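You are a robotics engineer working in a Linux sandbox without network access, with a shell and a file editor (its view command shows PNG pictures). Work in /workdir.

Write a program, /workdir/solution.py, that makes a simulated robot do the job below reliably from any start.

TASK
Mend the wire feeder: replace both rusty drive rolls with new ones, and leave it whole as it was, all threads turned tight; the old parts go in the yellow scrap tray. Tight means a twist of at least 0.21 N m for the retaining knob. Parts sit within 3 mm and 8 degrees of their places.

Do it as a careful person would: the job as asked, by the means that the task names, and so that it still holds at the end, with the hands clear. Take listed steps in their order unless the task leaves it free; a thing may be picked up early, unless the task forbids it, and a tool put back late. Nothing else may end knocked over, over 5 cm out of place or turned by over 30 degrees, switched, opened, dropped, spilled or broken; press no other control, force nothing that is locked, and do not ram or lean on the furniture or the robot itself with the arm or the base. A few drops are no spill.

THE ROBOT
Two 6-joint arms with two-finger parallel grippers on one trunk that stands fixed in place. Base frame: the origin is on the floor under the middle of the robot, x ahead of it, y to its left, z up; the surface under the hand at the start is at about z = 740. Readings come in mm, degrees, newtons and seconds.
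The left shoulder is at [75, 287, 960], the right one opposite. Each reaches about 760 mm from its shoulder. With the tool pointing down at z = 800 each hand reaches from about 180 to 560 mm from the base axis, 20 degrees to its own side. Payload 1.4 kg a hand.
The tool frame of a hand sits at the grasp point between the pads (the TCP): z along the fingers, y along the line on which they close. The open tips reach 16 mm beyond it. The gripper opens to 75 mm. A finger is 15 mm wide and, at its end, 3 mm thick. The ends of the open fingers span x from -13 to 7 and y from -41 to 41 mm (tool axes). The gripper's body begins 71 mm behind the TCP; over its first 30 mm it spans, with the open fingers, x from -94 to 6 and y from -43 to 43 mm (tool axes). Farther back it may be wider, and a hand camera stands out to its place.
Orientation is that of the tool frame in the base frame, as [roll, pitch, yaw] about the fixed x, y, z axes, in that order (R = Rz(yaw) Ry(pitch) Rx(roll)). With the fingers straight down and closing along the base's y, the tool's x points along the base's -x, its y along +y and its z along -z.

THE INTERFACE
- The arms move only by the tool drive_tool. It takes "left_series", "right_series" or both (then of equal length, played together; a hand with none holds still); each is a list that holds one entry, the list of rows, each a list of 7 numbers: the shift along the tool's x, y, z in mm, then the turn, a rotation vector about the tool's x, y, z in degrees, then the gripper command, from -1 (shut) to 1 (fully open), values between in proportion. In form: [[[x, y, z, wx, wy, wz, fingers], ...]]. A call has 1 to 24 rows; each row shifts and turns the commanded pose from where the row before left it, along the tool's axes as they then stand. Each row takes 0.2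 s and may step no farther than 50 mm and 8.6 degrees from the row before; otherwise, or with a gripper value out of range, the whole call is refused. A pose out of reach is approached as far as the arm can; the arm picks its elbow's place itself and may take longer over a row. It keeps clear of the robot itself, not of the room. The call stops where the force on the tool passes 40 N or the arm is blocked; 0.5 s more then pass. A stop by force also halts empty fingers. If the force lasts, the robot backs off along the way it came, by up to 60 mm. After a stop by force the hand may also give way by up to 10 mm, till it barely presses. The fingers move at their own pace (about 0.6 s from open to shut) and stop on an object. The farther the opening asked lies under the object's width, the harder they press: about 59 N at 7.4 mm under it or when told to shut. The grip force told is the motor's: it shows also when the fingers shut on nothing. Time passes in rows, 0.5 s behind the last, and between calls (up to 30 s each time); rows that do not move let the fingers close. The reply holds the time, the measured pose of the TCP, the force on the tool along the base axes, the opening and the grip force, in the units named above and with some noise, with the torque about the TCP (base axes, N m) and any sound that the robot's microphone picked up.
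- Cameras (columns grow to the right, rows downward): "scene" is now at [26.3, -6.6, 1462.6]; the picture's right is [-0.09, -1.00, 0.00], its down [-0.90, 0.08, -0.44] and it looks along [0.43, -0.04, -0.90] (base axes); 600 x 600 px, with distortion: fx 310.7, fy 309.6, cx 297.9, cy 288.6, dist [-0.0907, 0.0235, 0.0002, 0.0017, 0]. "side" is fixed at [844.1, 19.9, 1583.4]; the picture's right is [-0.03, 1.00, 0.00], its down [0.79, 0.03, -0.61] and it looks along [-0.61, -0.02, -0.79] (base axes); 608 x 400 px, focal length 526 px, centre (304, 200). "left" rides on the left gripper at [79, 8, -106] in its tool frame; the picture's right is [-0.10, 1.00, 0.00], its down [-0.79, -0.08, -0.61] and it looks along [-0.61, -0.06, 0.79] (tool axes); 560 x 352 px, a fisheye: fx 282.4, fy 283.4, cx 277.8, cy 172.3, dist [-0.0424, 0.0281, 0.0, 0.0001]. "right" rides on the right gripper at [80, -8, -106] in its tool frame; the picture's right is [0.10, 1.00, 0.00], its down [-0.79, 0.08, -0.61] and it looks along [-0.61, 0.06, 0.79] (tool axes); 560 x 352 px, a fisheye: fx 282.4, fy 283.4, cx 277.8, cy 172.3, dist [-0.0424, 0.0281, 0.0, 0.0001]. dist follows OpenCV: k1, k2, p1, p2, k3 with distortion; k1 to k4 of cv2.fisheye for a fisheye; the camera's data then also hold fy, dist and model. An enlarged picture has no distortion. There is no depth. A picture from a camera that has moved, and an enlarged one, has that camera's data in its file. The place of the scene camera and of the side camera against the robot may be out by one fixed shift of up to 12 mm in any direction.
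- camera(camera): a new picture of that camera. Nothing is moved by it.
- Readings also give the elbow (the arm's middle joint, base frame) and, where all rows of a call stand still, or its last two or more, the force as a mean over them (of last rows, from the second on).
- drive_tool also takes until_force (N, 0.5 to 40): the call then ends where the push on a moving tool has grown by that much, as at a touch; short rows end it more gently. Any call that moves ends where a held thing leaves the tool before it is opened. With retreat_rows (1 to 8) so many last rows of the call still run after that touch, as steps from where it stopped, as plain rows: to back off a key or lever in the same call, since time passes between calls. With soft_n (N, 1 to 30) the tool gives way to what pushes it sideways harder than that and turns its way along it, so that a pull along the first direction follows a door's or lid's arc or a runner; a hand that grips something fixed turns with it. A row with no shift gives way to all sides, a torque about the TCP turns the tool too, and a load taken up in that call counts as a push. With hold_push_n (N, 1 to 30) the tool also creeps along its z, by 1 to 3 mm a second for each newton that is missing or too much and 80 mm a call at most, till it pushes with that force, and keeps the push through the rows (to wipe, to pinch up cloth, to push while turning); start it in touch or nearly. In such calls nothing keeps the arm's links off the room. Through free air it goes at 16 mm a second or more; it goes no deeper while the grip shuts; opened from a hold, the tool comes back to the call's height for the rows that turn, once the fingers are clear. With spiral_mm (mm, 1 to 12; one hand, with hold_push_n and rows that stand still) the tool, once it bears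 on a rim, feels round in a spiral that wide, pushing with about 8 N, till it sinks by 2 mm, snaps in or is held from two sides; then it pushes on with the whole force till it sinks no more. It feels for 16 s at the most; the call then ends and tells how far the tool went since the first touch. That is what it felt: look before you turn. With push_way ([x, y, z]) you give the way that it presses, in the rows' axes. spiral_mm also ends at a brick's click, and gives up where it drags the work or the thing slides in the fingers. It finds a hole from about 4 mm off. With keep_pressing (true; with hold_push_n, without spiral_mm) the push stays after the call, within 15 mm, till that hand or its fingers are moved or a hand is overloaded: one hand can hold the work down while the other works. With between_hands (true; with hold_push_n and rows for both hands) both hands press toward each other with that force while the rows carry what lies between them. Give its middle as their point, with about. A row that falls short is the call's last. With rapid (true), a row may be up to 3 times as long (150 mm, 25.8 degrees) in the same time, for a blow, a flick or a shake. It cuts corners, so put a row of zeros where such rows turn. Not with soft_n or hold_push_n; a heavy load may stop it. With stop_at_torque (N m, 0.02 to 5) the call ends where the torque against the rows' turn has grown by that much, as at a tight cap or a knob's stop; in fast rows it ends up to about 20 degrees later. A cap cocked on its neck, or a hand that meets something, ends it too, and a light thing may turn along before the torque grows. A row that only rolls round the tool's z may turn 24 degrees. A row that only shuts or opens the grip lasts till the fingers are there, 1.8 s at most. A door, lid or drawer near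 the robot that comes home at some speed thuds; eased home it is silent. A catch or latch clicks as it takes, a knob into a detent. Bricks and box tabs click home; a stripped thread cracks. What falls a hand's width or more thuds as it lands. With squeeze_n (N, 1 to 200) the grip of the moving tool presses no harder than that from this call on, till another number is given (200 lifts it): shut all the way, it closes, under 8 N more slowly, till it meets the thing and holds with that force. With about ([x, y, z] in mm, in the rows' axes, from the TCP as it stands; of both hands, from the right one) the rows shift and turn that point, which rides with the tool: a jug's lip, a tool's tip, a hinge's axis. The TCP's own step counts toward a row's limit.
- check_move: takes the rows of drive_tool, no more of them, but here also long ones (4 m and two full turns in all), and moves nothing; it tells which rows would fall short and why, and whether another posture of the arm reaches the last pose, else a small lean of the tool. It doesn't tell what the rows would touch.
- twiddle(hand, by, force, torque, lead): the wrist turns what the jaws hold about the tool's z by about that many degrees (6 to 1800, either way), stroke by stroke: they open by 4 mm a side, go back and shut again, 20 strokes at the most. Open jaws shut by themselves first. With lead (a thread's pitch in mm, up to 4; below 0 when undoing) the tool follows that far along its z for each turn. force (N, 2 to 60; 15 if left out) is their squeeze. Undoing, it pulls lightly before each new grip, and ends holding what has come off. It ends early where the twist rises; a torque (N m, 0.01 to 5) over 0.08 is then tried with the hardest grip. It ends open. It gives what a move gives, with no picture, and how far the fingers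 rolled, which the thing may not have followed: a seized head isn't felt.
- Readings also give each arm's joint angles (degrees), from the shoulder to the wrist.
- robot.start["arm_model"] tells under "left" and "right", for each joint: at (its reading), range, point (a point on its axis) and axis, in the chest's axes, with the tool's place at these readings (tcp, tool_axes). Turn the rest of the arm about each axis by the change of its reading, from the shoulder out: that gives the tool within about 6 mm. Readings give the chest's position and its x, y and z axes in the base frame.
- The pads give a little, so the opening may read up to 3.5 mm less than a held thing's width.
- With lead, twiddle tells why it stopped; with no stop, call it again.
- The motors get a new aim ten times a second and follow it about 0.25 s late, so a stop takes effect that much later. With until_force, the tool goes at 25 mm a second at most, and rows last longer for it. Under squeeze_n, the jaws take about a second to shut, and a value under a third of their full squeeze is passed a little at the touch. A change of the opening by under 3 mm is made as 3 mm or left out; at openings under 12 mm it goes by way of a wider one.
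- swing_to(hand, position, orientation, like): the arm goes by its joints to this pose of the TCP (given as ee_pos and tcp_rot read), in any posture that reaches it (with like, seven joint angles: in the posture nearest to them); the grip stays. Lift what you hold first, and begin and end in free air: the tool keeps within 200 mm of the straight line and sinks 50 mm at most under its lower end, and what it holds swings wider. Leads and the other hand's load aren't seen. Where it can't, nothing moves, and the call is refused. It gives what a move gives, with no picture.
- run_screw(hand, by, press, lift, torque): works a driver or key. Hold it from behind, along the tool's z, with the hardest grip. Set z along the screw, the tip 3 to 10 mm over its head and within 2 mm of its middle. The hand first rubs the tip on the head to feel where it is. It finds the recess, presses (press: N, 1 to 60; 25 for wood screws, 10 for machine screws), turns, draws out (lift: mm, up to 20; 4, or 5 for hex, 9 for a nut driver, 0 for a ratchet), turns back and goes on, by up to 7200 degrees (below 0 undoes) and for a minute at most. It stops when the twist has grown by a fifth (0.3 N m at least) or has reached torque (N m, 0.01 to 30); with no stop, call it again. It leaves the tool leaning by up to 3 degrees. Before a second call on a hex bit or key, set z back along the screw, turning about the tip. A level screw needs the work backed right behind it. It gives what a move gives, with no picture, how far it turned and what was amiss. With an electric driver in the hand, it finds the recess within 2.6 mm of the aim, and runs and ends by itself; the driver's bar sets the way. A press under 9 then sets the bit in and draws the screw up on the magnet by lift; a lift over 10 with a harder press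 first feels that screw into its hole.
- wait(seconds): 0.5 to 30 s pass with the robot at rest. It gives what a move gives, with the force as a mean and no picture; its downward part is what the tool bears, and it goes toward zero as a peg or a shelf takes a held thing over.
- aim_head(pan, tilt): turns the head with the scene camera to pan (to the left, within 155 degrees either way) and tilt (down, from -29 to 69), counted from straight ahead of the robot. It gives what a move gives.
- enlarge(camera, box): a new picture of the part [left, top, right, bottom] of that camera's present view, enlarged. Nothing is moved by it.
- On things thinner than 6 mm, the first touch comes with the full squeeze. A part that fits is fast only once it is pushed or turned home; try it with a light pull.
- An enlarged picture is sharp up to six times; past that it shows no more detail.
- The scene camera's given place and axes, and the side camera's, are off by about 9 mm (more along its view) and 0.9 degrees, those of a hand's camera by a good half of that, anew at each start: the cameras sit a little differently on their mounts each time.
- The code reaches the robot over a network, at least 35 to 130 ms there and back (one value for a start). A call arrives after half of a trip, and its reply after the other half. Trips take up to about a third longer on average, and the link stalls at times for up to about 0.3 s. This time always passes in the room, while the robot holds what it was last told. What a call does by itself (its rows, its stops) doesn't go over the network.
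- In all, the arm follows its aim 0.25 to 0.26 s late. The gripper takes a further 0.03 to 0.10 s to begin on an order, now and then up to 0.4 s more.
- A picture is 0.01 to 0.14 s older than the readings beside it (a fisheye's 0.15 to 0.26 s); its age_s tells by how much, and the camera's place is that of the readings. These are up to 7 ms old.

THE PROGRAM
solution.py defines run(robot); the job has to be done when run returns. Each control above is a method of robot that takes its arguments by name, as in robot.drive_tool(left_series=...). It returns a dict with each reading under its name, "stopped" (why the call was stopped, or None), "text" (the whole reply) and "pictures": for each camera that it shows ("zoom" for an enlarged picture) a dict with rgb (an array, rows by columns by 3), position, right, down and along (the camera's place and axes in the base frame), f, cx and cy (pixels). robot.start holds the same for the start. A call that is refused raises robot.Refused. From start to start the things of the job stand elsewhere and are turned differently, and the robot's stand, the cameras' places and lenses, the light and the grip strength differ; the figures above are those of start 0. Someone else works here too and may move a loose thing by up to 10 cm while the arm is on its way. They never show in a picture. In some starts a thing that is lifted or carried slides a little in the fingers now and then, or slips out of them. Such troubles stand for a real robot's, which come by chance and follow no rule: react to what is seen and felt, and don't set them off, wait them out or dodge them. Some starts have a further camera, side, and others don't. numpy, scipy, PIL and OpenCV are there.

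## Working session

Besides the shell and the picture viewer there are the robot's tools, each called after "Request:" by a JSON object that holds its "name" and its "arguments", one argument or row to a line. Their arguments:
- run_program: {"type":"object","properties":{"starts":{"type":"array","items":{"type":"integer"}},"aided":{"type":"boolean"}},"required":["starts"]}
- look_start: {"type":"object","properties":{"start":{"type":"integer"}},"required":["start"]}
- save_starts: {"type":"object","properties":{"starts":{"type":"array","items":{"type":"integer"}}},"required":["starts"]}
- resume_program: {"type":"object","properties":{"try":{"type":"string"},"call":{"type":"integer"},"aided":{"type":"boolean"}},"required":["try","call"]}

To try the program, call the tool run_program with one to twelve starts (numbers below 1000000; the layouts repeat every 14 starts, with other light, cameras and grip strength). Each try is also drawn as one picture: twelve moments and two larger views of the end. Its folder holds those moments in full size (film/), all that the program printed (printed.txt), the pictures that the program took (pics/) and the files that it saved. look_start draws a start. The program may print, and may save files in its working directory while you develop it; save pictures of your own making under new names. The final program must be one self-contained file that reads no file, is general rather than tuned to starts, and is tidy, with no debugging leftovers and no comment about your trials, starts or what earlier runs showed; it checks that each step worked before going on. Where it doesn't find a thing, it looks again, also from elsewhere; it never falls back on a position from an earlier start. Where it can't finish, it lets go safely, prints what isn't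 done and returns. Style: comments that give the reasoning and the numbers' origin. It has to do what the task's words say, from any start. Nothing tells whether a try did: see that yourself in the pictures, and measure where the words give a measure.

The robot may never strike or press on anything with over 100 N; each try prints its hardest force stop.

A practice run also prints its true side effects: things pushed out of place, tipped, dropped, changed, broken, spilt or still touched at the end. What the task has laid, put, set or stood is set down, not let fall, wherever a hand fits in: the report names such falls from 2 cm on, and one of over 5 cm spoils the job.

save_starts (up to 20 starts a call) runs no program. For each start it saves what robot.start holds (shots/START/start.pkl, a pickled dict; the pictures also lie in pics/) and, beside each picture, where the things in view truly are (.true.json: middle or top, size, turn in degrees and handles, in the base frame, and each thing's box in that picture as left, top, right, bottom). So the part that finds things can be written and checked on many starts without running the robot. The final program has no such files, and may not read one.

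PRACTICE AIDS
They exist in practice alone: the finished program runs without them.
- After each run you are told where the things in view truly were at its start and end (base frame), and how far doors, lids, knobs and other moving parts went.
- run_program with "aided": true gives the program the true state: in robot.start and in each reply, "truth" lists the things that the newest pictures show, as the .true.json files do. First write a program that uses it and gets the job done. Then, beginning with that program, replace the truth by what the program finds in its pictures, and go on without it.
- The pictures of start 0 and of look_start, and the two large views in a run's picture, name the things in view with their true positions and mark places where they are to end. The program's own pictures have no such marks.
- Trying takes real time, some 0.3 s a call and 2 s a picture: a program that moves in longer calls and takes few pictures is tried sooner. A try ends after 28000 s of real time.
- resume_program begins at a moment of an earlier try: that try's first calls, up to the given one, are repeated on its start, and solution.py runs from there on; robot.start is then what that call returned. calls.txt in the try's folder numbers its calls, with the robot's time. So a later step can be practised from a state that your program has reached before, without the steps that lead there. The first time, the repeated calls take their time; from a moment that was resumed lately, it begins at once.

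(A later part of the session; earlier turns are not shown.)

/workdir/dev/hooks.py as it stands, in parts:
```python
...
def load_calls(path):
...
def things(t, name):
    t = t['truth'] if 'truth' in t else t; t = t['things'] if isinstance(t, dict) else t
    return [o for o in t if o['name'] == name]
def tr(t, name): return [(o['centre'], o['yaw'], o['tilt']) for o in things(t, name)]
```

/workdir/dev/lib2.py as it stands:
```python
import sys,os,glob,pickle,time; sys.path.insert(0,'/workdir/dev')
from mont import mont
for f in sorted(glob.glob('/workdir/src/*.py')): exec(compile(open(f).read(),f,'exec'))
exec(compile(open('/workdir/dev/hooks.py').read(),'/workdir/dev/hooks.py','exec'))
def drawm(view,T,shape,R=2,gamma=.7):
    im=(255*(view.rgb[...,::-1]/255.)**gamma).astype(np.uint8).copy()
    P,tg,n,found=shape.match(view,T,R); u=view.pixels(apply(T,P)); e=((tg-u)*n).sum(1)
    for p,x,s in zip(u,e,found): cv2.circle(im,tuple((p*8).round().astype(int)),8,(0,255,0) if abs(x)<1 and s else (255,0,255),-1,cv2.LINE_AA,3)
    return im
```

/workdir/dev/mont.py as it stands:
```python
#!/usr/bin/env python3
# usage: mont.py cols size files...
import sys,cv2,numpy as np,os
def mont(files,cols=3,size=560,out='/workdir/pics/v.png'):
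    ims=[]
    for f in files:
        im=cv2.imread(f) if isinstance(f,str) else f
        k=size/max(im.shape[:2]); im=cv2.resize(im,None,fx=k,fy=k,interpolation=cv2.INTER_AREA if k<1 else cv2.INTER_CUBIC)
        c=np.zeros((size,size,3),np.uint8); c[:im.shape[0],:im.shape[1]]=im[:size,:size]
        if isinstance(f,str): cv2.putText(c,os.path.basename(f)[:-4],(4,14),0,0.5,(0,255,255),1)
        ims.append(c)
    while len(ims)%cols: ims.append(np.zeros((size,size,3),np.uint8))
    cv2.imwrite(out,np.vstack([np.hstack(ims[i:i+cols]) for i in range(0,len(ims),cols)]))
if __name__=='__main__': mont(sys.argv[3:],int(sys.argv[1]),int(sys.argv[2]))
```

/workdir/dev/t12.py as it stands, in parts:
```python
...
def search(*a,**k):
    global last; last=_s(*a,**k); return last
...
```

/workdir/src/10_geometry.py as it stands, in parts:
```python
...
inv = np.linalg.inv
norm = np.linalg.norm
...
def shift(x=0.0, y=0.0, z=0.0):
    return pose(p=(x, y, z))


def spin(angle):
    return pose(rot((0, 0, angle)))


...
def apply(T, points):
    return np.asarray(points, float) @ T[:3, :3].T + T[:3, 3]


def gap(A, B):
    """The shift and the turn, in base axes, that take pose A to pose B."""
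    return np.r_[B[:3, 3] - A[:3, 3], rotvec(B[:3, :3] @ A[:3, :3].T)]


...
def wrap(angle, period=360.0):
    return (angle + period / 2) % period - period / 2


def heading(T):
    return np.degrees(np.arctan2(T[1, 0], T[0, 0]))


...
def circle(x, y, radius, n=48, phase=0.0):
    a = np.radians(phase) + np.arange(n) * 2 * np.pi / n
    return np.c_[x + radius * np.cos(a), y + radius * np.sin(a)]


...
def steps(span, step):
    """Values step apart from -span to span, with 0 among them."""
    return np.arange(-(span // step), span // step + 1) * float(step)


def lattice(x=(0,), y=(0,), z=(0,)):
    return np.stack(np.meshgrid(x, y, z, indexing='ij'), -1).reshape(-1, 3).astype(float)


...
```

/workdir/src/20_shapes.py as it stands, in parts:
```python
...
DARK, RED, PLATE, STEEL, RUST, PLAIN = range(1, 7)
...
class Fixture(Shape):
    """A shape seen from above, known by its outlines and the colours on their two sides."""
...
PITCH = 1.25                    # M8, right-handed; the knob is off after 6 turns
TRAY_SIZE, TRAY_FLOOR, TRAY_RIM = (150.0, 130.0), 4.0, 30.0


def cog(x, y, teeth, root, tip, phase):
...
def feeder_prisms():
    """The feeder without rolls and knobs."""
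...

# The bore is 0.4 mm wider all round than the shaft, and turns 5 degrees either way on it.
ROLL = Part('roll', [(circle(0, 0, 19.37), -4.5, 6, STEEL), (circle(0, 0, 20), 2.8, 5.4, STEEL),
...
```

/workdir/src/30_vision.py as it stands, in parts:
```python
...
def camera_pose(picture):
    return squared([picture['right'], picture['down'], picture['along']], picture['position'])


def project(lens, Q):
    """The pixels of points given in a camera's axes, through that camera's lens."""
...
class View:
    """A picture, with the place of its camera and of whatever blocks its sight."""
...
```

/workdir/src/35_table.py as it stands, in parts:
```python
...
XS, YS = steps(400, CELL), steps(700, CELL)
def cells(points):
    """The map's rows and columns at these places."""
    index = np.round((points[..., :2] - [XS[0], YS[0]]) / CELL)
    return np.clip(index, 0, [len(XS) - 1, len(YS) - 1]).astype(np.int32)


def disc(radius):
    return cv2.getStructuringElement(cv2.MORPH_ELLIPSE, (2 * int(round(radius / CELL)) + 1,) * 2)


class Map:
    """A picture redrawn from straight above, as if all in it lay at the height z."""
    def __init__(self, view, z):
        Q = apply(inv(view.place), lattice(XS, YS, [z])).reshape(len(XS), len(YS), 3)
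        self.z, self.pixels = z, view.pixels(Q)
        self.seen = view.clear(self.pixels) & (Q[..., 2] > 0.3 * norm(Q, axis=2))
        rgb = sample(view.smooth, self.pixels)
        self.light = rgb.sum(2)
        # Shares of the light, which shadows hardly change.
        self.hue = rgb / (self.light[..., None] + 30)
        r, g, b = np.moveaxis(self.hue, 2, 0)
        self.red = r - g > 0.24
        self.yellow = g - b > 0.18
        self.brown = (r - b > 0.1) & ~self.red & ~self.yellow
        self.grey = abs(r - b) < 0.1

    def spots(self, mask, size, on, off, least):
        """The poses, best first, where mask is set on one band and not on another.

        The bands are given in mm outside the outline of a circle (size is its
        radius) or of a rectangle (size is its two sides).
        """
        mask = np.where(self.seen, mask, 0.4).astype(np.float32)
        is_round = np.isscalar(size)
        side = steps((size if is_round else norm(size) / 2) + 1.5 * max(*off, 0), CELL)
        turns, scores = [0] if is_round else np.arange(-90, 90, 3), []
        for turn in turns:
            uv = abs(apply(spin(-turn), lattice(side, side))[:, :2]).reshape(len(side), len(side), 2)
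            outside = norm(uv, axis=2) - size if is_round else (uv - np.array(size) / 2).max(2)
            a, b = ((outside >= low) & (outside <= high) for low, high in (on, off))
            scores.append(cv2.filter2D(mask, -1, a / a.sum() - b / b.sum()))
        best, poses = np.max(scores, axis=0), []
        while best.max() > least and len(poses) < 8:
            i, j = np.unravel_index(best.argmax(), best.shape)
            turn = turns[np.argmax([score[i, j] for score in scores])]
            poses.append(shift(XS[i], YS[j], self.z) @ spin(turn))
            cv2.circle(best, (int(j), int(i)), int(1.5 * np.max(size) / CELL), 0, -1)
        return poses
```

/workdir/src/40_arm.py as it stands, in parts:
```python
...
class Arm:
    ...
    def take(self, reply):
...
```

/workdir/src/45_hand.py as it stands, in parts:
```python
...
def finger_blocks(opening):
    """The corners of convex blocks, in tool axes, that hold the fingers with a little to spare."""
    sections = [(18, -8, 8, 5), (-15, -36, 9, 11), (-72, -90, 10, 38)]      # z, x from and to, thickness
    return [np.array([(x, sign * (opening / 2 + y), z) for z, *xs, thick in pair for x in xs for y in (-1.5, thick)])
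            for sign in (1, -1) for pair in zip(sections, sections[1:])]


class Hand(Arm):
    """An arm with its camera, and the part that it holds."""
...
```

Request:
{"name": "run_program", "arguments": {
  "starts": [28,29,30,31,32,33,34,35,36,37,38,39],
  "aided": true
}}

```text
start 28: the program ran to its end; ended at 38 s after 27 calls; force stops 0; side effects: none; picture: runs/012_start28/film.png
truly, at the start (base frame, mm): drive roll middle [317.0, 221.0, 746.0], turned 124.0 degrees; drive roll middle [286.0, -4.0, 746.0], turned -72.0 degrees; retaining knob middle [395.0, 34.0, 835.0], turned -90.0 degrees; retaining knob middle [395.0, -34.0, 835.0], turned -90.0 degrees; rusty drive roll middle [395.0, 34.0, 817.0], turned -90.0 degrees; rusty drive roll middle [395.0, -34.0, 817.0], turned -90.0 degrees; feeder scrap top [374.0, -261.0, 744.0], turned -51.0 degrees; yellow scrap tray middle [374.0, -261.0, 755.0], turned -51.0 degrees; wire feeder leaflet middle [640.0, 100.0, 873.0], turned -90.0 degrees
truly, at the end (base frame, mm): drive roll middle [317.0, 221.0, 746.0], turned 124.0 degrees; drive roll middle [286.0, -4.0, 746.0], turned -72.0 degrees; retaining knob middle [395.0, 34.0, 835.0], turned -90.0 degrees; retaining knob middle [395.0, -34.0, 835.0], turned -90.0 degrees; rusty drive roll middle [395.0, 34.0, 817.0], turned -90.0 degrees; rusty drive roll middle [395.0, -34.0, 817.0], turned -90.0 degrees; feeder scrap top [374.0, -261.0, 744.0], turned -51.0 degrees; yellow scrap tray middle [374.0, -261.0, 755.0], turned -51.0 degrees
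left True [-3.99  0.05  7.85  0.22  0.29 -0.27]
True [ 1.38  7.63 -4.3   1.34  1.05  0.66] 166.7737283266283
right True [-4.61 -1.01 -3.    0.44  0.14 -0.37]
True [ 1.43  1.68 -1.44 -0.22 -2.2   2.74] 163.46728211797287

start 29: the program ran to its end; ended at 37 s after 27 calls; force stops 0; side effects: none; picture: runs/012_start29/film.png
truly, at the start (base frame, mm): drive roll middle [338.0, 324.0, 746.0], turned 126.0 degrees; drive roll middle [504.0, 192.0, 746.0], turned -140.0 degrees; retaining knob middle [445.0, 34.0, 835.0], turned -90.0 degrees; retaining knob middle [445.0, -34.0, 835.0], turned -90.0 degrees; rusty drive roll middle [445.0, 34.0, 817.0], turned -90.0 degrees; rusty drive roll middle [445.0, -34.0, 817.0], turned -90.0 degrees; feeder scrap top [510.0, -286.0, 744.0], turned -85.0 degrees; yellow scrap tray middle [510.0, -286.0, 755.0], turned -85.0 degrees
truly, at the end (base frame, mm): drive roll middle [338.0, 324.0, 746.0], turned 126.0 degrees; drive roll middle [504.0, 192.0, 746.0], turned -140.0 degrees; retaining knob middle [445.0, 34.0, 835.0], turned -90.0 degrees; retaining knob middle [445.0, -34.0, 835.0], turned -90.0 degrees; rusty drive roll middle [445.0, 34.0, 817.0], turned -90.0 degrees; rusty drive roll middle [445.0, -34.0, 817.0], turned -90.0 degrees; feeder scrap top [510.0, -286.0, 744.0], turned -85.0 degrees
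left True [ 4.78  4.33  2.47 -0.05 -0.17  0.05]
True [ 0.23  1.47 -2.2   0.55 -0.44 -1.37] 165.07831310131044
right True [-0.14 -2.48 -0.42  0.24  0.02  0.23]
True [ 0.31 -1.72 -2.51 -0.46 -0.2   2.79] 165.33157426928855

start 30: the program ran to its end; ended at 36 s after 27 calls; force stops 0; side effects: none; picture: runs/012_start30/film.png
truly, at the start (base frame, mm): drive roll middle [524.0, 145.0, 746.0], turned -157.0 degrees; drive roll middle [393.0, 276.0, 746.0], turned 56.0 degrees; retaining knob middle [495.0, 34.0, 835.0], turned -90.0 degrees; retaining knob middle [495.0, -34.0, 835.0], turned -90.0 degrees; rusty drive roll middle [495.0, 34.0, 817.0], turned -90.0 degrees; rusty drive roll middle [495.0, -34.0, 817.0], turned -90.0 degrees; feeder scrap top [446.0, -227.0, 744.0], turned -101.0 degrees; yellow scrap tray middle [446.0, -227.0, 755.0], turned -101.0 degrees
truly, at the end (base frame, mm): drive roll middle [524.0, 145.0, 746.0], turned -157.0 degrees; drive roll middle [393.0, 276.0, 746.0], turned 56.0 degrees; retaining knob middle [495.0, 34.0, 835.0], turned -90.0 degrees; retaining knob middle [495.0, -34.0, 835.0], turned -90.0 degrees; rusty drive roll middle [495.0, 34.0, 817.0], turned -90.0 degrees; rusty drive roll middle [495.0, -34.0, 817.0], turned -90.0 degrees; feeder scrap top [446.0, -227.0, 744.0], turned -101.0 degrees; yellow scrap tray middle [446.0, -227.0, 755.0], turned -101.0 degrees
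left True [ 5.75 -1.66 -4.35  0.13  0.29  0.06]
True [-2.47  3.73 -1.75 -1.02  1.34  2.64] 165.54140365576382
right True [ 0.68 -1.64 -6.04  0.04  0.35 -0.23]
True [ 0.79 -3.56 -2.47 -2.21  0.28  0.26] 166.17509469152424

start 31: the program ran to its end; ended at 39 s after 28 calls; force stops 0; side effects: none; picture: runs/012_start31/film.png
truly, at the start (base frame, mm): drive roll middle [454.0, 254.0, 746.0], turned -27.0 degrees; drive roll middle [343.0, 14.0, 746.0], turned 109.0 degrees; retaining knob middle [445.0, 84.0, 835.0], turned -90.0 degrees; retaining knob middle [445.0, 16.0, 835.0], turned -90.0 degrees; rusty drive roll middle [445.0, 84.0, 817.0], turned -90.0 degrees; rusty drive roll middle [445.0, 16.0, 817.0], turned -90.0 degrees; feeder scrap top [364.0, -262.0, 744.0], turned -72.0 degrees; yellow scrap tray middle [364.0, -262.0, 755.0], turned -72.0 degrees; wire feeder leaflet middle [675.0, 99.0, 873.0], turned -84.0 degrees
truly, at the end (base frame, mm): drive roll middle [454.0, 254.0, 746.0], turned -27.0 degrees; drive roll middle [343.0, 14.0, 746.0], turned 109.0 degrees; retaining knob middle [445.0, 84.0, 835.0], turned -90.0 degrees; retaining knob middle [445.0, 16.0, 835.0], turned -90.0 degrees; rusty drive roll middle [445.0, 84.0, 817.0], turned -90.0 degrees; rusty drive roll middle [445.0, 16.0, 817.0], turned -90.0 degrees; feeder scrap top [364.0, -262.0, 744.0], turned -72.0 degrees; yellow scrap tray middle [364.0, -262.0, 755.0], turned -72.0 degrees
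left True [-10.11  -4.15   5.25   0.51  -0.02   0.07]
True [ 4.3  15.2  -7.2   3.5   4.65 -4.37] 170.61660395119424
right True [-5.68 -3.25  5.52  0.21 -0.08 -0.09]
True [  2.18 -13.43  -9.47  -2.17   3.71   0.55] 169.0704673193902

start 32: the program ran to its end; ended at 39 s after 28 calls; force stops 0; side effects: none; picture: runs/012_start32/film.png
truly, at the start (base frame, mm): drive roll middle [525.0, 265.0, 746.0], turned 154.0 degrees; drive roll middle [550.0, 382.0, 746.0], turned -79.0 degrees; retaining knob middle [495.0, 134.0, 835.0], turned -90.0 degrees; retaining knob middle [495.0, 66.0, 835.0], turned -90.0 degrees; rusty drive roll middle [495.0, 134.0, 817.0], turned -90.0 degrees; rusty drive roll middle [495.0, 66.0, 817.0], turned -90.0 degrees; feeder scrap top [476.0, -163.0, 744.0], turned -102.0 degrees; yellow scrap tray middle [476.0, -163.0, 755.0], turned -102.0 degrees
truly, at the end (base frame, mm): drive roll middle [525.0, 265.0, 746.0], turned 154.0 degrees; drive roll middle [550.0, 382.0, 746.0], turned -79.0 degrees; retaining knob middle [495.0, 134.0, 835.0], turned -90.0 degrees; retaining knob middle [495.0, 66.0, 835.0], turned -90.0 degrees; rusty drive roll middle [495.0, 134.0, 817.0], turned -90.0 degrees; rusty drive roll middle [495.0, 66.0, 817.0], turned -90.0 degrees; feeder scrap top [476.0, -163.0, 744.0], turned -102.0 degrees
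left True [ 1.77  2.9  -6.69  0.32 -0.19  0.02]
True [-2.28  3.35 -1.56 -0.09  1.04  1.99] 165.79064339421686
right True [-3.17 -2.93  4.43 -0.05 -0.25  0.08]
True [-1.6  -0.41 -0.93  1.85  1.19 -1.35] 162.21325978954172

start 33: the program ran to its end; ended at 34 s after 27 calls; force stops 0; side effects: none; picture: runs/012_start33/film.png
truly, at the start (base frame, mm): drive roll middle [500.0, 369.0, 746.0], turned -92.0 degrees; drive roll middle [313.0, 266.0, 746.0], turned 85.0 degrees; retaining knob middle [395.0, 84.0, 835.0], turned -90.0 degrees; retaining knob middle [395.0, 16.0, 835.0], turned -90.0 degrees; rusty drive roll middle [395.0, 84.0, 817.0], turned -90.0 degrees; rusty drive roll middle [395.0, 16.0, 817.0], turned -90.0 degrees; feeder scrap top [329.0, -214.0, 744.0], turned -119.0 degrees; yellow scrap tray middle [329.0, -214.0, 755.0], turned -119.0 degrees; wire feeder leaflet middle [619.0, -22.0, 873.0], turned -102.0 degrees
truly, at the end (base frame, mm): drive roll middle [500.0, 369.0, 746.0], turned -92.0 degrees; drive roll middle [313.0, 266.0, 746.0], turned 85.0 degrees; retaining knob middle [395.0, 84.0, 835.0], turned -90.0 degrees; retaining knob middle [395.0, 16.0, 835.0], turned -90.0 degrees; rusty drive roll middle [395.0, 84.0, 817.0], turned -90.0 degrees; rusty drive roll middle [395.0, 16.0, 817.0], turned -90.0 degrees; feeder scrap top [329.0, -214.0, 744.0], turned -119.0 degrees; yellow scrap tray middle [329.0, -214.0, 755.0], turned -119.0 degrees
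left True [-8.23 -1.28  6.73 -0.28  0.27 -0.05]
True [-3.51  1.54 -1.84 -0.35  0.39  3.03] 165.003176499333
right True [ 1.78 -9.01 -0.91 -0.35  0.4   0.17]
True [-1.34 -1.83 -3.74 -0.44 -0.35 -2.05] 165.1507762893463

start 34: the program ran to its end; ended at 39 s after 28 calls; force stops 0; side effects: none; picture: runs/012_start34/film.png
truly, at the start (base frame, mm): drive roll middle [323.0, 57.0, 746.0], turned 125.0 degrees; drive roll middle [548.0, 437.0, 746.0], turned 79.0 degrees; retaining knob middle [445.0, 134.0, 835.0], turned -90.0 degrees; retaining knob middle [445.0, 66.0, 835.0], turned -90.0 degrees; rusty drive roll middle [445.0, 134.0, 817.0], turned -90.0 degrees; rusty drive roll middle [445.0, 66.0, 817.0], turned -90.0 degrees; feeder scrap top [397.0, -158.0, 744.0], turned -103.0 degrees; yellow scrap tray middle [397.0, -158.0, 755.0], turned -103.0 degrees; wire feeder leaflet middle [695.0, 190.0, 873.0], turned -89.0 degrees
truly, at the end (base frame, mm): drive roll middle [323.0, 57.0, 746.0], turned 125.0 degrees; drive roll middle [548.0, 437.0, 746.0], turned 79.0 degrees; retaining knob middle [445.0, 134.0, 835.0], turned -90.0 degrees; retaining knob middle [445.0, 66.0, 835.0], turned -90.0 degrees; rusty drive roll middle [445.0, 134.0, 817.0], turned -90.0 degrees; rusty drive roll middle [445.0, 66.0, 817.0], turned -90.0 degrees; feeder scrap top [397.0, -158.0, 744.0], turned -103.0 degrees
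left True [-3.23  7.19  9.28  0.22 -0.24 -0.49]
True [ 0.42  2.36 -0.59  1.78 -0.44 -1.93] 165.65463451818218
right True [ 6.67  1.97  0.6   0.15  0.65 -0.16]
True [ 1.92 -2.24 -4.1  -2.05 -1.16  0.95] 165.5385490040063

start 35: the program ran to its end; ended at 36 s after 27 calls; force stops 0; side effects: none; picture: runs/012_start35/film.png
truly, at the start (base frame, mm): drive roll middle [239.0, 115.0, 746.0], turned 164.0 degrees; drive roll middle [244.0, 234.0, 746.0], turned 37.0 degrees; retaining knob middle [345.0, -16.0, 835.0], turned -90.0 degrees; retaining knob middle [345.0, -84.0, 835.0], turned -90.0 degrees; rusty drive roll middle [345.0, -16.0, 817.0], turned -90.0 degrees; rusty drive roll middle [345.0, -84.0, 817.0], turned -90.0 degrees; feeder scrap top [292.0, -318.0, 744.0], turned -62.0 degrees; yellow scrap tray middle [292.0, -318.0, 755.0], turned -62.0 degrees; wire feeder leaflet middle [593.0, 13.0, 873.0], turned -77.0 degrees
truly, at the end (base frame, mm): drive roll middle [239.0, 115.0, 746.0], turned 164.0 degrees; drive roll middle [244.0, 234.0, 746.0], turned 37.0 degrees; retaining knob middle [345.0, -16.0, 835.0], turned -90.0 degrees; retaining knob middle [345.0, -84.0, 835.0], turned -90.0 degrees; rusty drive roll middle [345.0, -16.0, 817.0], turned -90.0 degrees; rusty drive roll middle [345.0, -84.0, 817.0], turned -90.0 degrees; feeder scrap top [292.0, -318.0, 744.0], turned -62.0 degrees; yellow scrap tray middle [292.0, -318.0, 755.0], turned -62.0 degrees
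left True [ 7.5   5.42 -9.88 -0.09 -0.11  0.01]
True [ 1.07  1.31 -3.35  1.65 -1.97 -0.32] 164.79806562404514
right True [ 0.62 -3.59  0.18  0.02 -0.23 -0.37]
True [  3.81 -10.61  -4.81  -2.84   1.34  -0.76] 167.59704247212852

start 36: the program ran to its end; ended at 36 s after 27 calls; force stops 0; side effects: none; picture: runs/012_start36/film.png
truly, at the start (base frame, mm): drive roll middle [414.0, 156.0, 746.0], turned -131.0 degrees; drive roll middle [228.0, 92.0, 746.0], turned -58.0 degrees; retaining knob middle [345.0, 34.0, 835.0], turned -90.0 degrees; retaining knob middle [345.0, -34.0, 835.0], turned -90.0 degrees; rusty drive roll middle [345.0, 34.0, 817.0], turned -90.0 degrees; rusty drive roll middle [345.0, -34.0, 817.0], turned -90.0 degrees; feeder scrap top [327.0, -331.0, 744.0], turned -86.0 degrees; yellow scrap tray middle [327.0, -331.0, 755.0], turned -86.0 degrees; wire feeder leaflet middle [612.0, 74.0, 873.0], turned -83.0 degrees
truly, at the end (base frame, mm): drive roll middle [414.0, 156.0, 746.0], turned -131.0 degrees; drive roll middle [228.0, 92.0, 746.0], turned -58.0 degrees; retaining knob middle [345.0, 34.0, 835.0], turned -90.0 degrees; retaining knob middle [345.0, -34.0, 835.0], turned -90.0 degrees; rusty drive roll middle [345.0, 34.0, 817.0], turned -90.0 degrees; rusty drive roll middle [345.0, -34.0, 817.0], turned -90.0 degrees; feeder scrap top [327.0, -331.0, 744.0], turned -86.0 degrees; yellow scrap tray middle [327.0, -331.0, 755.0], turned -86.0 degrees
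left True [ 0.78  4.54 -2.55  0.28  0.19  0.45]
True [ 0.92  1.1  -2.14  1.29 -1.7  -5.23] 165.22430775277002
right True [-4.1  -1.63  1.13  0.37  0.36 -0.29]
True [-2.17  2.72 -1.14  0.89 -0.96 -1.2 ] 163.99202758178956

start 37: the program ran to its end; ended at 37 s after 28 calls; force stops 0; side effects: none; picture: runs/012_start37/film.png
truly, at the start (base frame, mm): drive roll middle [387.0, 270.0, 746.0], turned 171.0 degrees; drive roll middle [251.0, 384.0, 746.0], turned 38.0 degrees; retaining knob middle [345.0, 134.0, 835.0], turned -90.0 degrees; retaining knob middle [345.0, 66.0, 835.0], turned -90.0 degrees; rusty drive roll middle [345.0, 134.0, 817.0], turned -90.0 degrees; rusty drive roll middle [345.0, 66.0, 817.0], turned -90.0 degrees; feeder scrap top [246.0, -158.0, 744.0], turned -83.0 degrees; yellow scrap tray middle [246.0, -158.0, 755.0], turned -83.0 degrees; wire feeder leaflet middle [582.0, 7.0, 873.0], turned -105.0 degrees
truly, at the end (base frame, mm): drive roll middle [387.0, 270.0, 746.0], turned 171.0 degrees; drive roll middle [251.0, 384.0, 746.0], turned 38.0 degrees; retaining knob middle [345.0, 134.0, 835.0], turned -90.0 degrees; retaining knob middle [345.0, 66.0, 835.0], turned -90.0 degrees; rusty drive roll middle [345.0, 134.0, 817.0], turned -90.0 degrees; rusty drive roll middle [345.0, 66.0, 817.0], turned -90.0 degrees; feeder scrap top [246.0, -158.0, 744.0], turned -83.0 degrees; yellow scrap tray middle [246.0, -158.0, 755.0], turned -83.0 degrees
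left True [-5.31  4.23  0.01  0.35  0.05 -0.22]
True [-0.67 -2.74  0.68 -0.16 -2.11 -4.03] 162.9894730497139
right True [-0.09 -0.49  6.64  0.02 -0.19  0.18]
True [-1.54  2.26 -4.29 -0.24 -1.76  1.64] 163.91176974235924

start 38: the program ran to its end; ended at 35 s after 28 calls; force stops 0; side effects: none; picture: runs/012_start38/film.png
truly, at the start (base frame, mm): drive roll middle [450.0, 338.0, 746.0], turned -140.0 degrees; drive roll middle [279.0, 345.0, 746.0], turned -131.0 degrees; retaining knob middle [395.0, 134.0, 835.0], turned -90.0 degrees; retaining knob middle [395.0, 66.0, 835.0], turned -90.0 degrees; rusty drive roll middle [395.0, 134.0, 817.0], turned -90.0 degrees; rusty drive roll middle [395.0, 66.0, 817.0], turned -90.0 degrees; feeder scrap top [338.0, -197.0, 744.0], turned -78.0 degrees; yellow scrap tray middle [338.0, -197.0, 755.0], turned -78.0 degrees; wire feeder leaflet middle [691.0, 195.0, 873.0], turned -94.0 degrees
truly, at the end (base frame, mm): drive roll middle [450.0, 338.0, 746.0], turned -140.0 degrees; drive roll middle [279.0, 345.0, 746.0], turned -131.0 degrees; retaining knob middle [395.0, 134.0, 835.0], turned -90.0 degrees; retaining knob middle [395.0, 66.0, 835.0], turned -90.0 degrees; rusty drive roll middle [395.0, 134.0, 817.0], turned -90.0 degrees; rusty drive roll middle [395.0, 66.0, 817.0], turned -90.0 degrees; feeder scrap top [338.0, -197.0, 744.0], turned -78.0 degrees; yellow scrap tray middle [338.0, -197.0, 755.0], turned -78.0 degrees
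left True [-8.9   0.31  6.36 -0.08 -0.1   0.12]
True [-0.6   2.93 -1.54  0.53  0.75  1.9 ] 166.2164430138431
right True [ 2.65  1.34  1.46 -0.11  0.5   0.49]
True [  5.46 -10.3   -6.46  -2.95   0.57   3.69] 167.59985279232538

start 39: the program ran to its end; ended at 38 s after 28 calls; force stops 0; side effects: none; picture: runs/012_start39/film.png
truly, at the start (base frame, mm): drive roll middle [427.0, 115.0, 746.0], turned -130.0 degrees; drive roll middle [337.0, 167.0, 746.0], turned 124.0 degrees; retaining knob middle [445.0, -66.0, 835.0], turned -90.0 degrees; retaining knob middle [445.0, -134.0, 835.0], turned -90.0 degrees; rusty drive roll middle [445.0, -66.0, 817.0], turned -90.0 degrees; rusty drive roll middle [445.0, -134.0, 817.0], turned -90.0 degrees; feeder scrap top [426.0, -428.0, 744.0], turned -106.0 degrees; yellow scrap tray middle [426.0, -428.0, 755.0], turned -106.0 degrees
truly, at the end (base frame, mm): drive roll middle [427.0, 115.0, 746.0], turned -130.0 degrees; drive roll middle [337.0, 167.0, 746.0], turned 124.0 degrees; retaining knob middle [445.0, -66.0, 835.0], turned -90.0 degrees; retaining knob middle [445.0, -134.0, 835.0], turned -90.0 degrees; rusty drive roll middle [445.0, -66.0, 817.0], turned -90.0 degrees; rusty drive roll middle [445.0, -134.0, 817.0], turned -90.0 degrees; feeder scrap top [426.0, -428.0, 744.0], turned -106.0 degrees; yellow scrap tray middle [426.0, -428.0, 755.0], turned -106.0 degrees
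left True [-3.72  3.52  1.55  0.38  0.15 -0.07]
True [ 1.12  1.91 -3.76 -0.98  0.52  0.71] 164.6235177608966
right True [-3.87 -2.85  4.29 -0.21  0.55  0.11]
True [-1.35  1.21  1.71 -0.56 -2.14 -0.18] 163.4874475284326
```

```bash
cd /workdir/dev; cat > t14.py <<'EOF'
from lib2 import *
ims=[]
F=Fixture(feeder_prisms()+[p for y in(34,-34) for p in((circle(0,y,19.9),71.5,82.5,RUST),(circle(0,y,15.3,16),83,108,PLAIN))],2.5)
for s in range(28,40):
    C=load_calls(f'012_start{s}'); i=[k for k,c in enumerate(C) if c[0]=='camera'][0]; r=C[i][2]; pic=r['pictures']['scene']; z=C[i+1][2]['pictures']['zoom']
    c=np.mean([k['centre'] for k in things(r,'retaining knob')],0); t0=time.time()
    B=shift(-400,0,-740); m=Map(View(pic,B@camera_pose(pic)),52); S=m.spots(m.red,(163,244),(-9,0),(-35,-22),.3); t1=time.time()
    T=S[0]@shift(z=-52); v=View(z,B@camera_pose(z))
    seen,sh=search(v,F,[T@spin(a+b)@shift(-20.5) for a in(0,180) for b in(-3,0,3)],lattice(steps(18,3),steps(18,3),steps(30,15)),3,(20,20,20,1,1,5))
    place=inv(seen)@B@camera_pose(pic); base=inv(seen)@B; W=shift(-c[0],-c[1],-740)
    print(s,len(S),round(t1-t0,1),round(sh,2),gap(W,base),'cam',gap(W@camera_pose(pic),place)[:3])
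    m=Map(View(pic,place),12); ring=m.seen&(abs(XS[:,None])<150)&(abs(YS)<450); tab=np.median(m.hue[ring],0); print('   table',tab,np.median(m.light[ring]),end=' ')
    R=m.spots(m.grey,20,(-9,-2),(7,13),.4); Y=m.spots(m.yellow,TRAY_SIZE,(-25,0),(10,22),.4)
    print('rolls',len(R),[min((T[:2,3]-apply(W,o[0])[:2] for T in R),key=norm).round().tolist() for o in tr(r,'drive roll')],end=' ')
    o=tr(r,'yellow scrap tray')[0]; print('tray',len(Y),Y[0][:2,3]-apply(W,o[0])[:2],round(wrap(heading(Y[0])-o[1],180)))
    im=np.zeros(m.light.shape+(3,),np.uint8); im[m.grey]=128; im[m.red]=(0,0,255); im[m.yellow]=(0,255,255); im[m.brown]=(0,80,140); im[m.grey&(m.light<.55*np.median(m.light[ring]))]=(90,0,90)
    for T in R: cv2.circle(im,tuple(int(x) for x in cells(T[:3,3])[::-1]),15,(0,255,0),2)
    ims.append(im[::-1,::-1].copy())
cv2.imwrite('../pics/v.png',cv2.resize(np.vstack([np.hstack(ims[i:i+3]) for i in range(0,12,3)]),None,fx=.7,fy=.7,interpolation=cv2.INTER_AREA))
EOF
python3 t14.py
```

```text
28 1 1.1 1.0 [-13.48  20.19   8.54   0.88   0.06  -0.93] cam [-12.21  -2.78   8.33]
   table [0.23 0.3  0.38] 306.81018 rolls 8 [[-4.0, -3.0], [-3.0, -2.0]] tray 1 [ 3. -1.] 0
29 1 1.1 0.99 [ -7.34   7.99 -10.5    0.06   0.16  -0.55] cam [ -3.36   6.05 -10.59]
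   table [0.23 0.3  0.39] 355.28235 rolls 8 [[-5.0, -4.0], [-5.0, -4.0]] Traceback (most recent call last):
  File "/workdir/dev/t14.py", line 15, in <module>
    o=tr(r,'yellow scrap tray')[0]; print('tray',len(Y),Y[0][:2,3]-apply(W,o[0])[:2],round(wrap(heading(Y[0])-o[1],180)))
      ~~~~~~~~~~~~~~~~~~~~~~~~~^^^
IndexError: list index out of range
```

```bash
cd /workdir/dev; sed -i "s/o=tr(r,'yellow scrap tray')\[0\]/o=tr(C[0][2],'yellow scrap tray')[0]/" t14.py; python3 t14.py
```

```text
28 1 1.2 1.0 [-13.48  20.19   8.54   0.88   0.06  -0.93] cam [-12.21  -2.78   8.33]
   table [0.23 0.3  0.38] 306.81018 rolls 8 [[-4.0, -3.0], [-3.0, -2.0]] tray 1 [ 3. -1.] 0
29 1 1.1 0.99 [ -7.34   7.99 -10.5    0.06   0.16  -0.55] cam [ -3.36   6.05 -10.59]
   table [0.23 0.3  0.39] 355.28235 rolls 8 [[-5.0, -4.0], [-5.0, -4.0]] tray 1 [ 7. -4.] -2
30 1 1.1 0.99 [ 7.1   9.98 -6.27  0.12 -0.76  0.18] cam [-12.26   6.92  -6.  ]
   table [0.24 0.3  0.38] 344.3205 rolls 8 [[-1.0, 5.0], [-4.0, -2.0]] tray 1 [ 7. -3.] -1
31 1 1.1 0.99 [ 4.73 -2.36 -6.37  0.28 -0.3   0.52] cam [-2.98 -9.39 -6.25]
   table [0.25 0.3  0.36] 320.26056 rolls 8 [[-3.0, -2.0], [-2.0, 0.0]] tray 1 [ 5. -4.] 0
32 1 1.1 0.99 [  1.14  -7.19 -17.06  -0.11  -0.03  -0.48] cam [  0.45  -4.74 -17.04]
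   table [0.25 0.3  0.37] 350.86237 rolls 8 [[-2.0, -1.0], [-3.0, -2.0]] tray 1 [ 3. -1.] 0
33 1 1.1 0.99 [-25.98  20.39  -2.08   1.28   0.95   0.05] cam [ -1.75 -12.18  -3.13]
   table [0.24 0.31 0.38] 430.20673 rolls 8 [[-5.0, -1.0], [-6.0, 0.0]] tray 1 [ 2. -2.] -1
34 1 1.1 0.99 [ 29.73 -31.22 -13.96  -1.11  -1.23  -0.21] cam [ -1.67  -2.83 -13.93]
   table [0.27 0.3  0.35] 333.32306 rolls 8 [[452.0, 89.0], [219.0, 167.0]] tray 1 [ 2. -2.] -2
35 1 1.1 0.84 [ 7.46  1.28 -4.    0.02 -0.23  0.53] cam [ 1.59  0.93 -3.9 ]
   table [0.24 0.3  0.38] 300.633 rolls 8 [[-4.0, -3.0], [-5.0, -2.0]] tray 1 [ 3. -2.] -1
36 1 1.1 0.91 [-10.15   9.98   1.29   0.56   0.81  -0.48] cam [10.43 -4.72  0.66]
   table [0.25 0.3  0.36] 320.0511 rolls 8 [[-1.0, -2.0], [-1.0, -2.0]] tray 1 [ 2. -5.] 2
37 1 1.2 0.87 [ 10.82 -26.03   2.89  -1.38  -0.69  -0.43] cam [-6.6   9.1   2.72]
   table [0.25 0.3  0.37] 322.46152 rolls 8 [[-4.0, 2.0], [-2.0, -2.0]] tray 1 [ 3. -2.] -1
38 1 1.2 0.95 [ -7.56  -5.92 -23.53  -0.11   0.33  -1.19] cam [  0.8   -3.7  -23.73]
   table [0.24 0.3  0.36] 290.6713 rolls 8 [[-3.0, -2.0], [-4.0, -1.0]] tray 1 [ 5. -3.] 0
39 1 1.2 0.99 [  1.2  -10.6  -10.61  -0.02  -0.17   0.53] cam [ -3.18  -9.82 -10.52]
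   table [0.23 0.3  0.39] 331.7879 rolls 8 [[-6.0, -3.0], [-6.0, -3.0]] tray 1 [ 5. -6.] -2
```

View /workdir/pics/v.png

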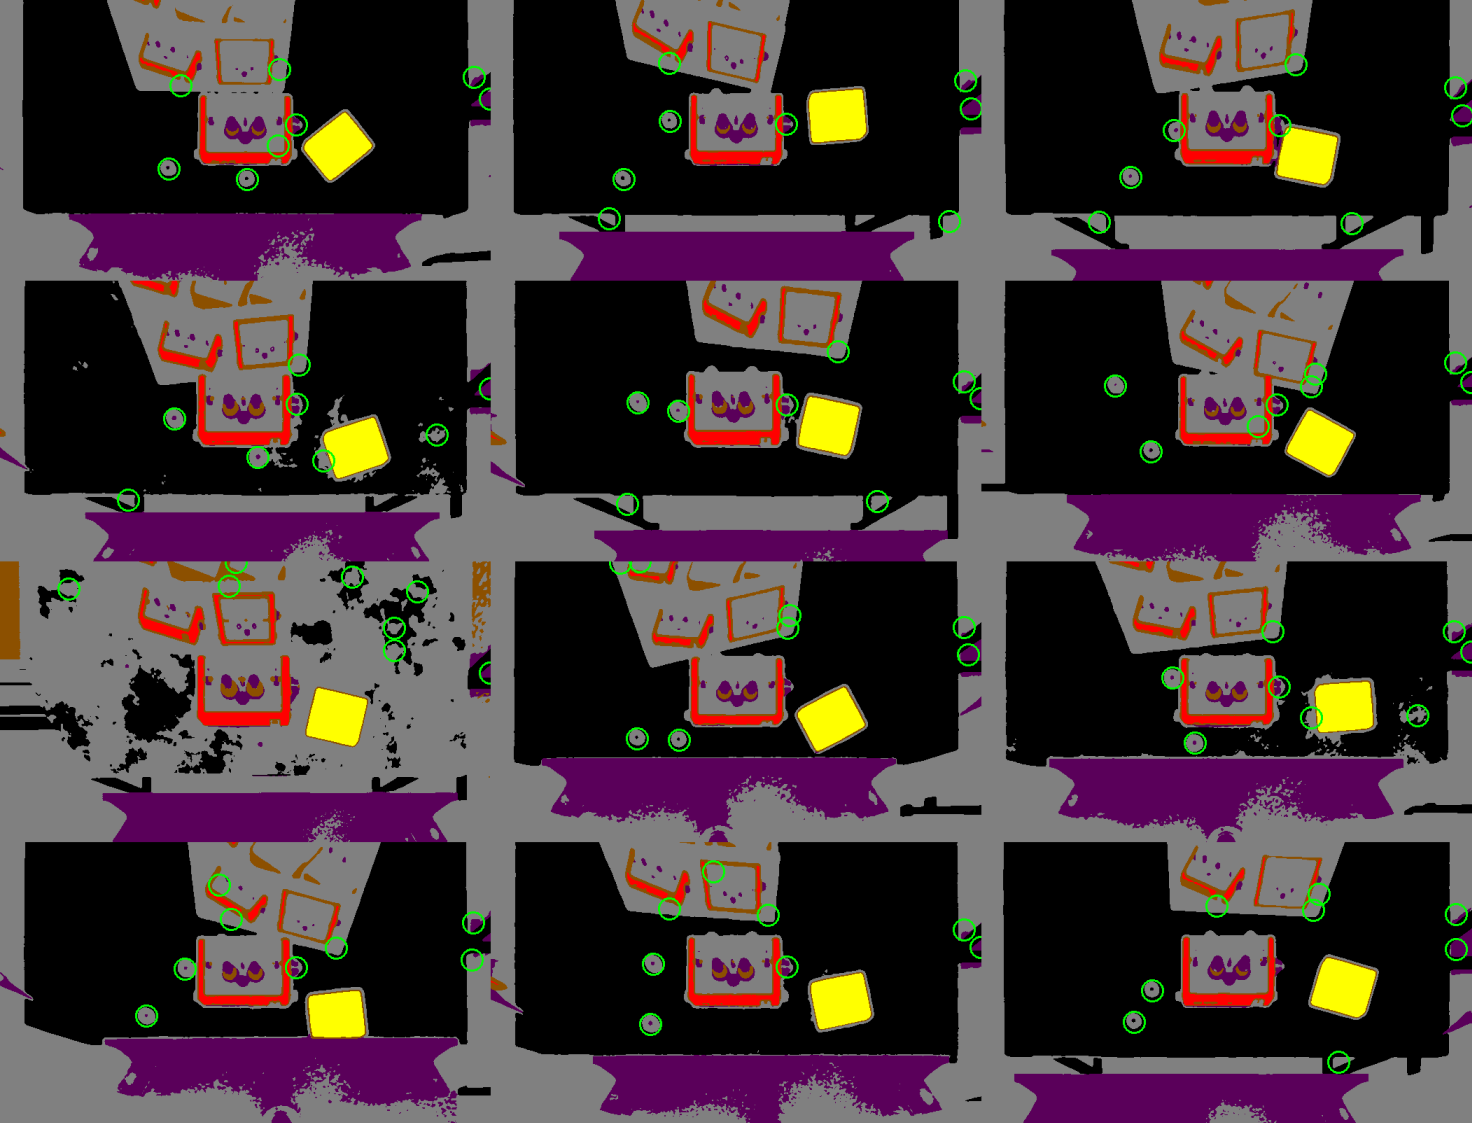

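```bash
cd /workdir; python3 - <<'EOF'
s=open('src/35_table.py').read()
a=s.index("        self.light = rgb.sum(2)"); b=s.index("    def spots")
s=s[:a]+'''        light = rgb.sum(2)
        # Differences between the shares of red, green and blue, which shadows hardly change.
        tint = -np.diff(rgb, axis=2) / (light[..., None] + 30)
        self.red = tint[..., 0] > 0.24
        self.yellow = tint[..., 1] > 0.18
        self.brown = (tint.sum(2) > 0.12) & ~self.red & ~self.yellow
        # The cameras' casts differ, so the table's colour is taken from the picture itself.
        around = self.seen & ~self.yellow & (abs(XS[:, None]) < 150) & (abs(YS) < 450)
        table = np.median(np.c_[tint[around], light[around]], axis=0) if around.any() else np.zeros(3)
        self.odd = (norm(tint - table[:2], axis=2) > 0.045) & ~self.yellow
        self.dark = self.odd & ~self.brown & ~self.red & (light < 0.6 * table[2])
        # Whatever is wider than any part: the feeder, the leaflet, the floor.
        self.bulk = cv2.morphologyEx(self.odd.astype(np.uint8), cv2.MORPH_OPEN, disc(32)) > 0

'''+s[b:]
s=s.replace("len(poses) < 8","len(poses) < 20")
s+='''

# ---------------------------------------------------------------- what a hand may run into

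def finger_points(opening):
    sections = np.vstack([np.linspace(a, b, 8) for a, b in zip(FINGER, FINGER[1:])])
    return np.array([(x, sign * (opening / 2 + y), z) for z, back, front, thick in sections
                     for x in np.linspace(back, front, 8) for y in (0, thick) for sign in (1, -1)])


# In tool axes: the gripper's body with its rail, the wrist, and the camera on its stalk.
BODY = np.vstack([lattice(np.linspace(-94, 6, 8), np.linspace(-65, 65, 9), (-71, -105)),
                  lattice((-90, -50, -10), (-40, 0, 40), (-150, -220)),
                  lattice((60, 80, 100), (-26, 0, 26), (-92, -130))])


class Obstacles:
    """The heights of everything on the table, grown by a margin; a hand that
    is free at a pose is also free all the way up from it."""

    def __init__(self, prisms, wall, margin):
        heights = wall * np.float32(LEAFLET_TOP)
        for outline, _, top, _ in sorted(prisms, key=lambda prism: prism[2]):
            cv2.fillPoly(heights, [cells(outline)[:, ::-1].copy()], float(top))
        self.margin = margin
        self.near, self.far = cv2.dilate(heights, disc(margin)), cv2.dilate(heights, disc(margin + 8))

    def free(self, T, fingers):
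        tips, body = apply(T, fingers), apply(T, BODY)
        return ((tips[:, 2] > self.near[tuple(cells(tips).T)] - 0.5).all()
                and (body[:, 2] > self.far[tuple(cells(body).T)] + self.margin + 6).all())
'''
open('src/35_table.py','w').write(s)
s=open('src/20_shapes.py').read()
s=s.replace("TRAY_SIZE, TRAY_FLOOR, TRAY_RIM = (150.0, 130.0), 4.0, 30.0\n","TRAY_SIZE, TRAY_FLOOR, TRAY_RIM = (150.0, 130.0), 4.0, 30.0\nLEAFLET_TOP = 265.0\n")
s=s.replace("# The bore is 0.4 mm","# Its sections: z, x from and to, and the thickness.\nFINGER = np.array([[16, -5, 6, 3], [-13, -32, 6, 8.5], [-71, -87, 7, 35]])\n\n# The bore is 0.4 mm")
open('src/20_shapes.py','w').write(s)
s=open('src/45_hand.py').read()
s=s.replace("    sections = [(18, -8, 8, 5), (-15, -36, 9, 11), (-72, -90, 10, 38)]      # z, x from and to, thickness\n","    sections = FINGER + (2, -3, 3, 2.5)\n")
open('src/45_hand.py','w').write(s)
EOF
cd dev; cat > t15.py <<'EOF'
from lib2 import *
ims=[]
for s in range(28,40):
    C=load_calls(f'012_start{s}')
    for n,kw,r in C:
        if 'left_ee_pos' in r: last=r
        if n=='enlarge' and kw['camera']=='side' and len(ims)<6:
            class R0: start=C[0][2]
            h=Hand(R0,'left'); h.take(last); p=r['pictures']['zoom']; im=(255*(p['rgb'][...,::-1]/255.)**.5).astype(np.uint8).copy()
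            for P,c in((BODY,(0,255,0)),(finger_points(h.width)[::5],(0,0,255))):
                for u in project(p,apply(inv(camera_pose(p))@h.reading,P)): cv2.circle(im,tuple(u.round().astype(int)),1,c,-1)
            ims.append(im)
print(len(ims)); mont(ims,3,520)
EOF
python3 t15.py; grep -l side ../runs/012_*/calls.txt | head -3;  ls ../runs/012_start28/pics | head -30
```

```text
6
000_left.json
000_left.png
000_right.json
000_right.png
000_scene.json
000_scene.png
000_side.json
000_side.png
005_scene.json
005_scene.png
006_zoom.json
006_zoom.png
009_zoom.json
009_zoom.png
012_zoom.json
012_zoom.png
013_zoom.json
013_zoom.png
014_left.json
014_left.png
016_zoom.json
016_zoom.png
017_left.json
017_left.png
018_zoom.json
018_zoom.png
023_zoom.json
023_zoom.png
026_zoom.json
026_zoom.png
```

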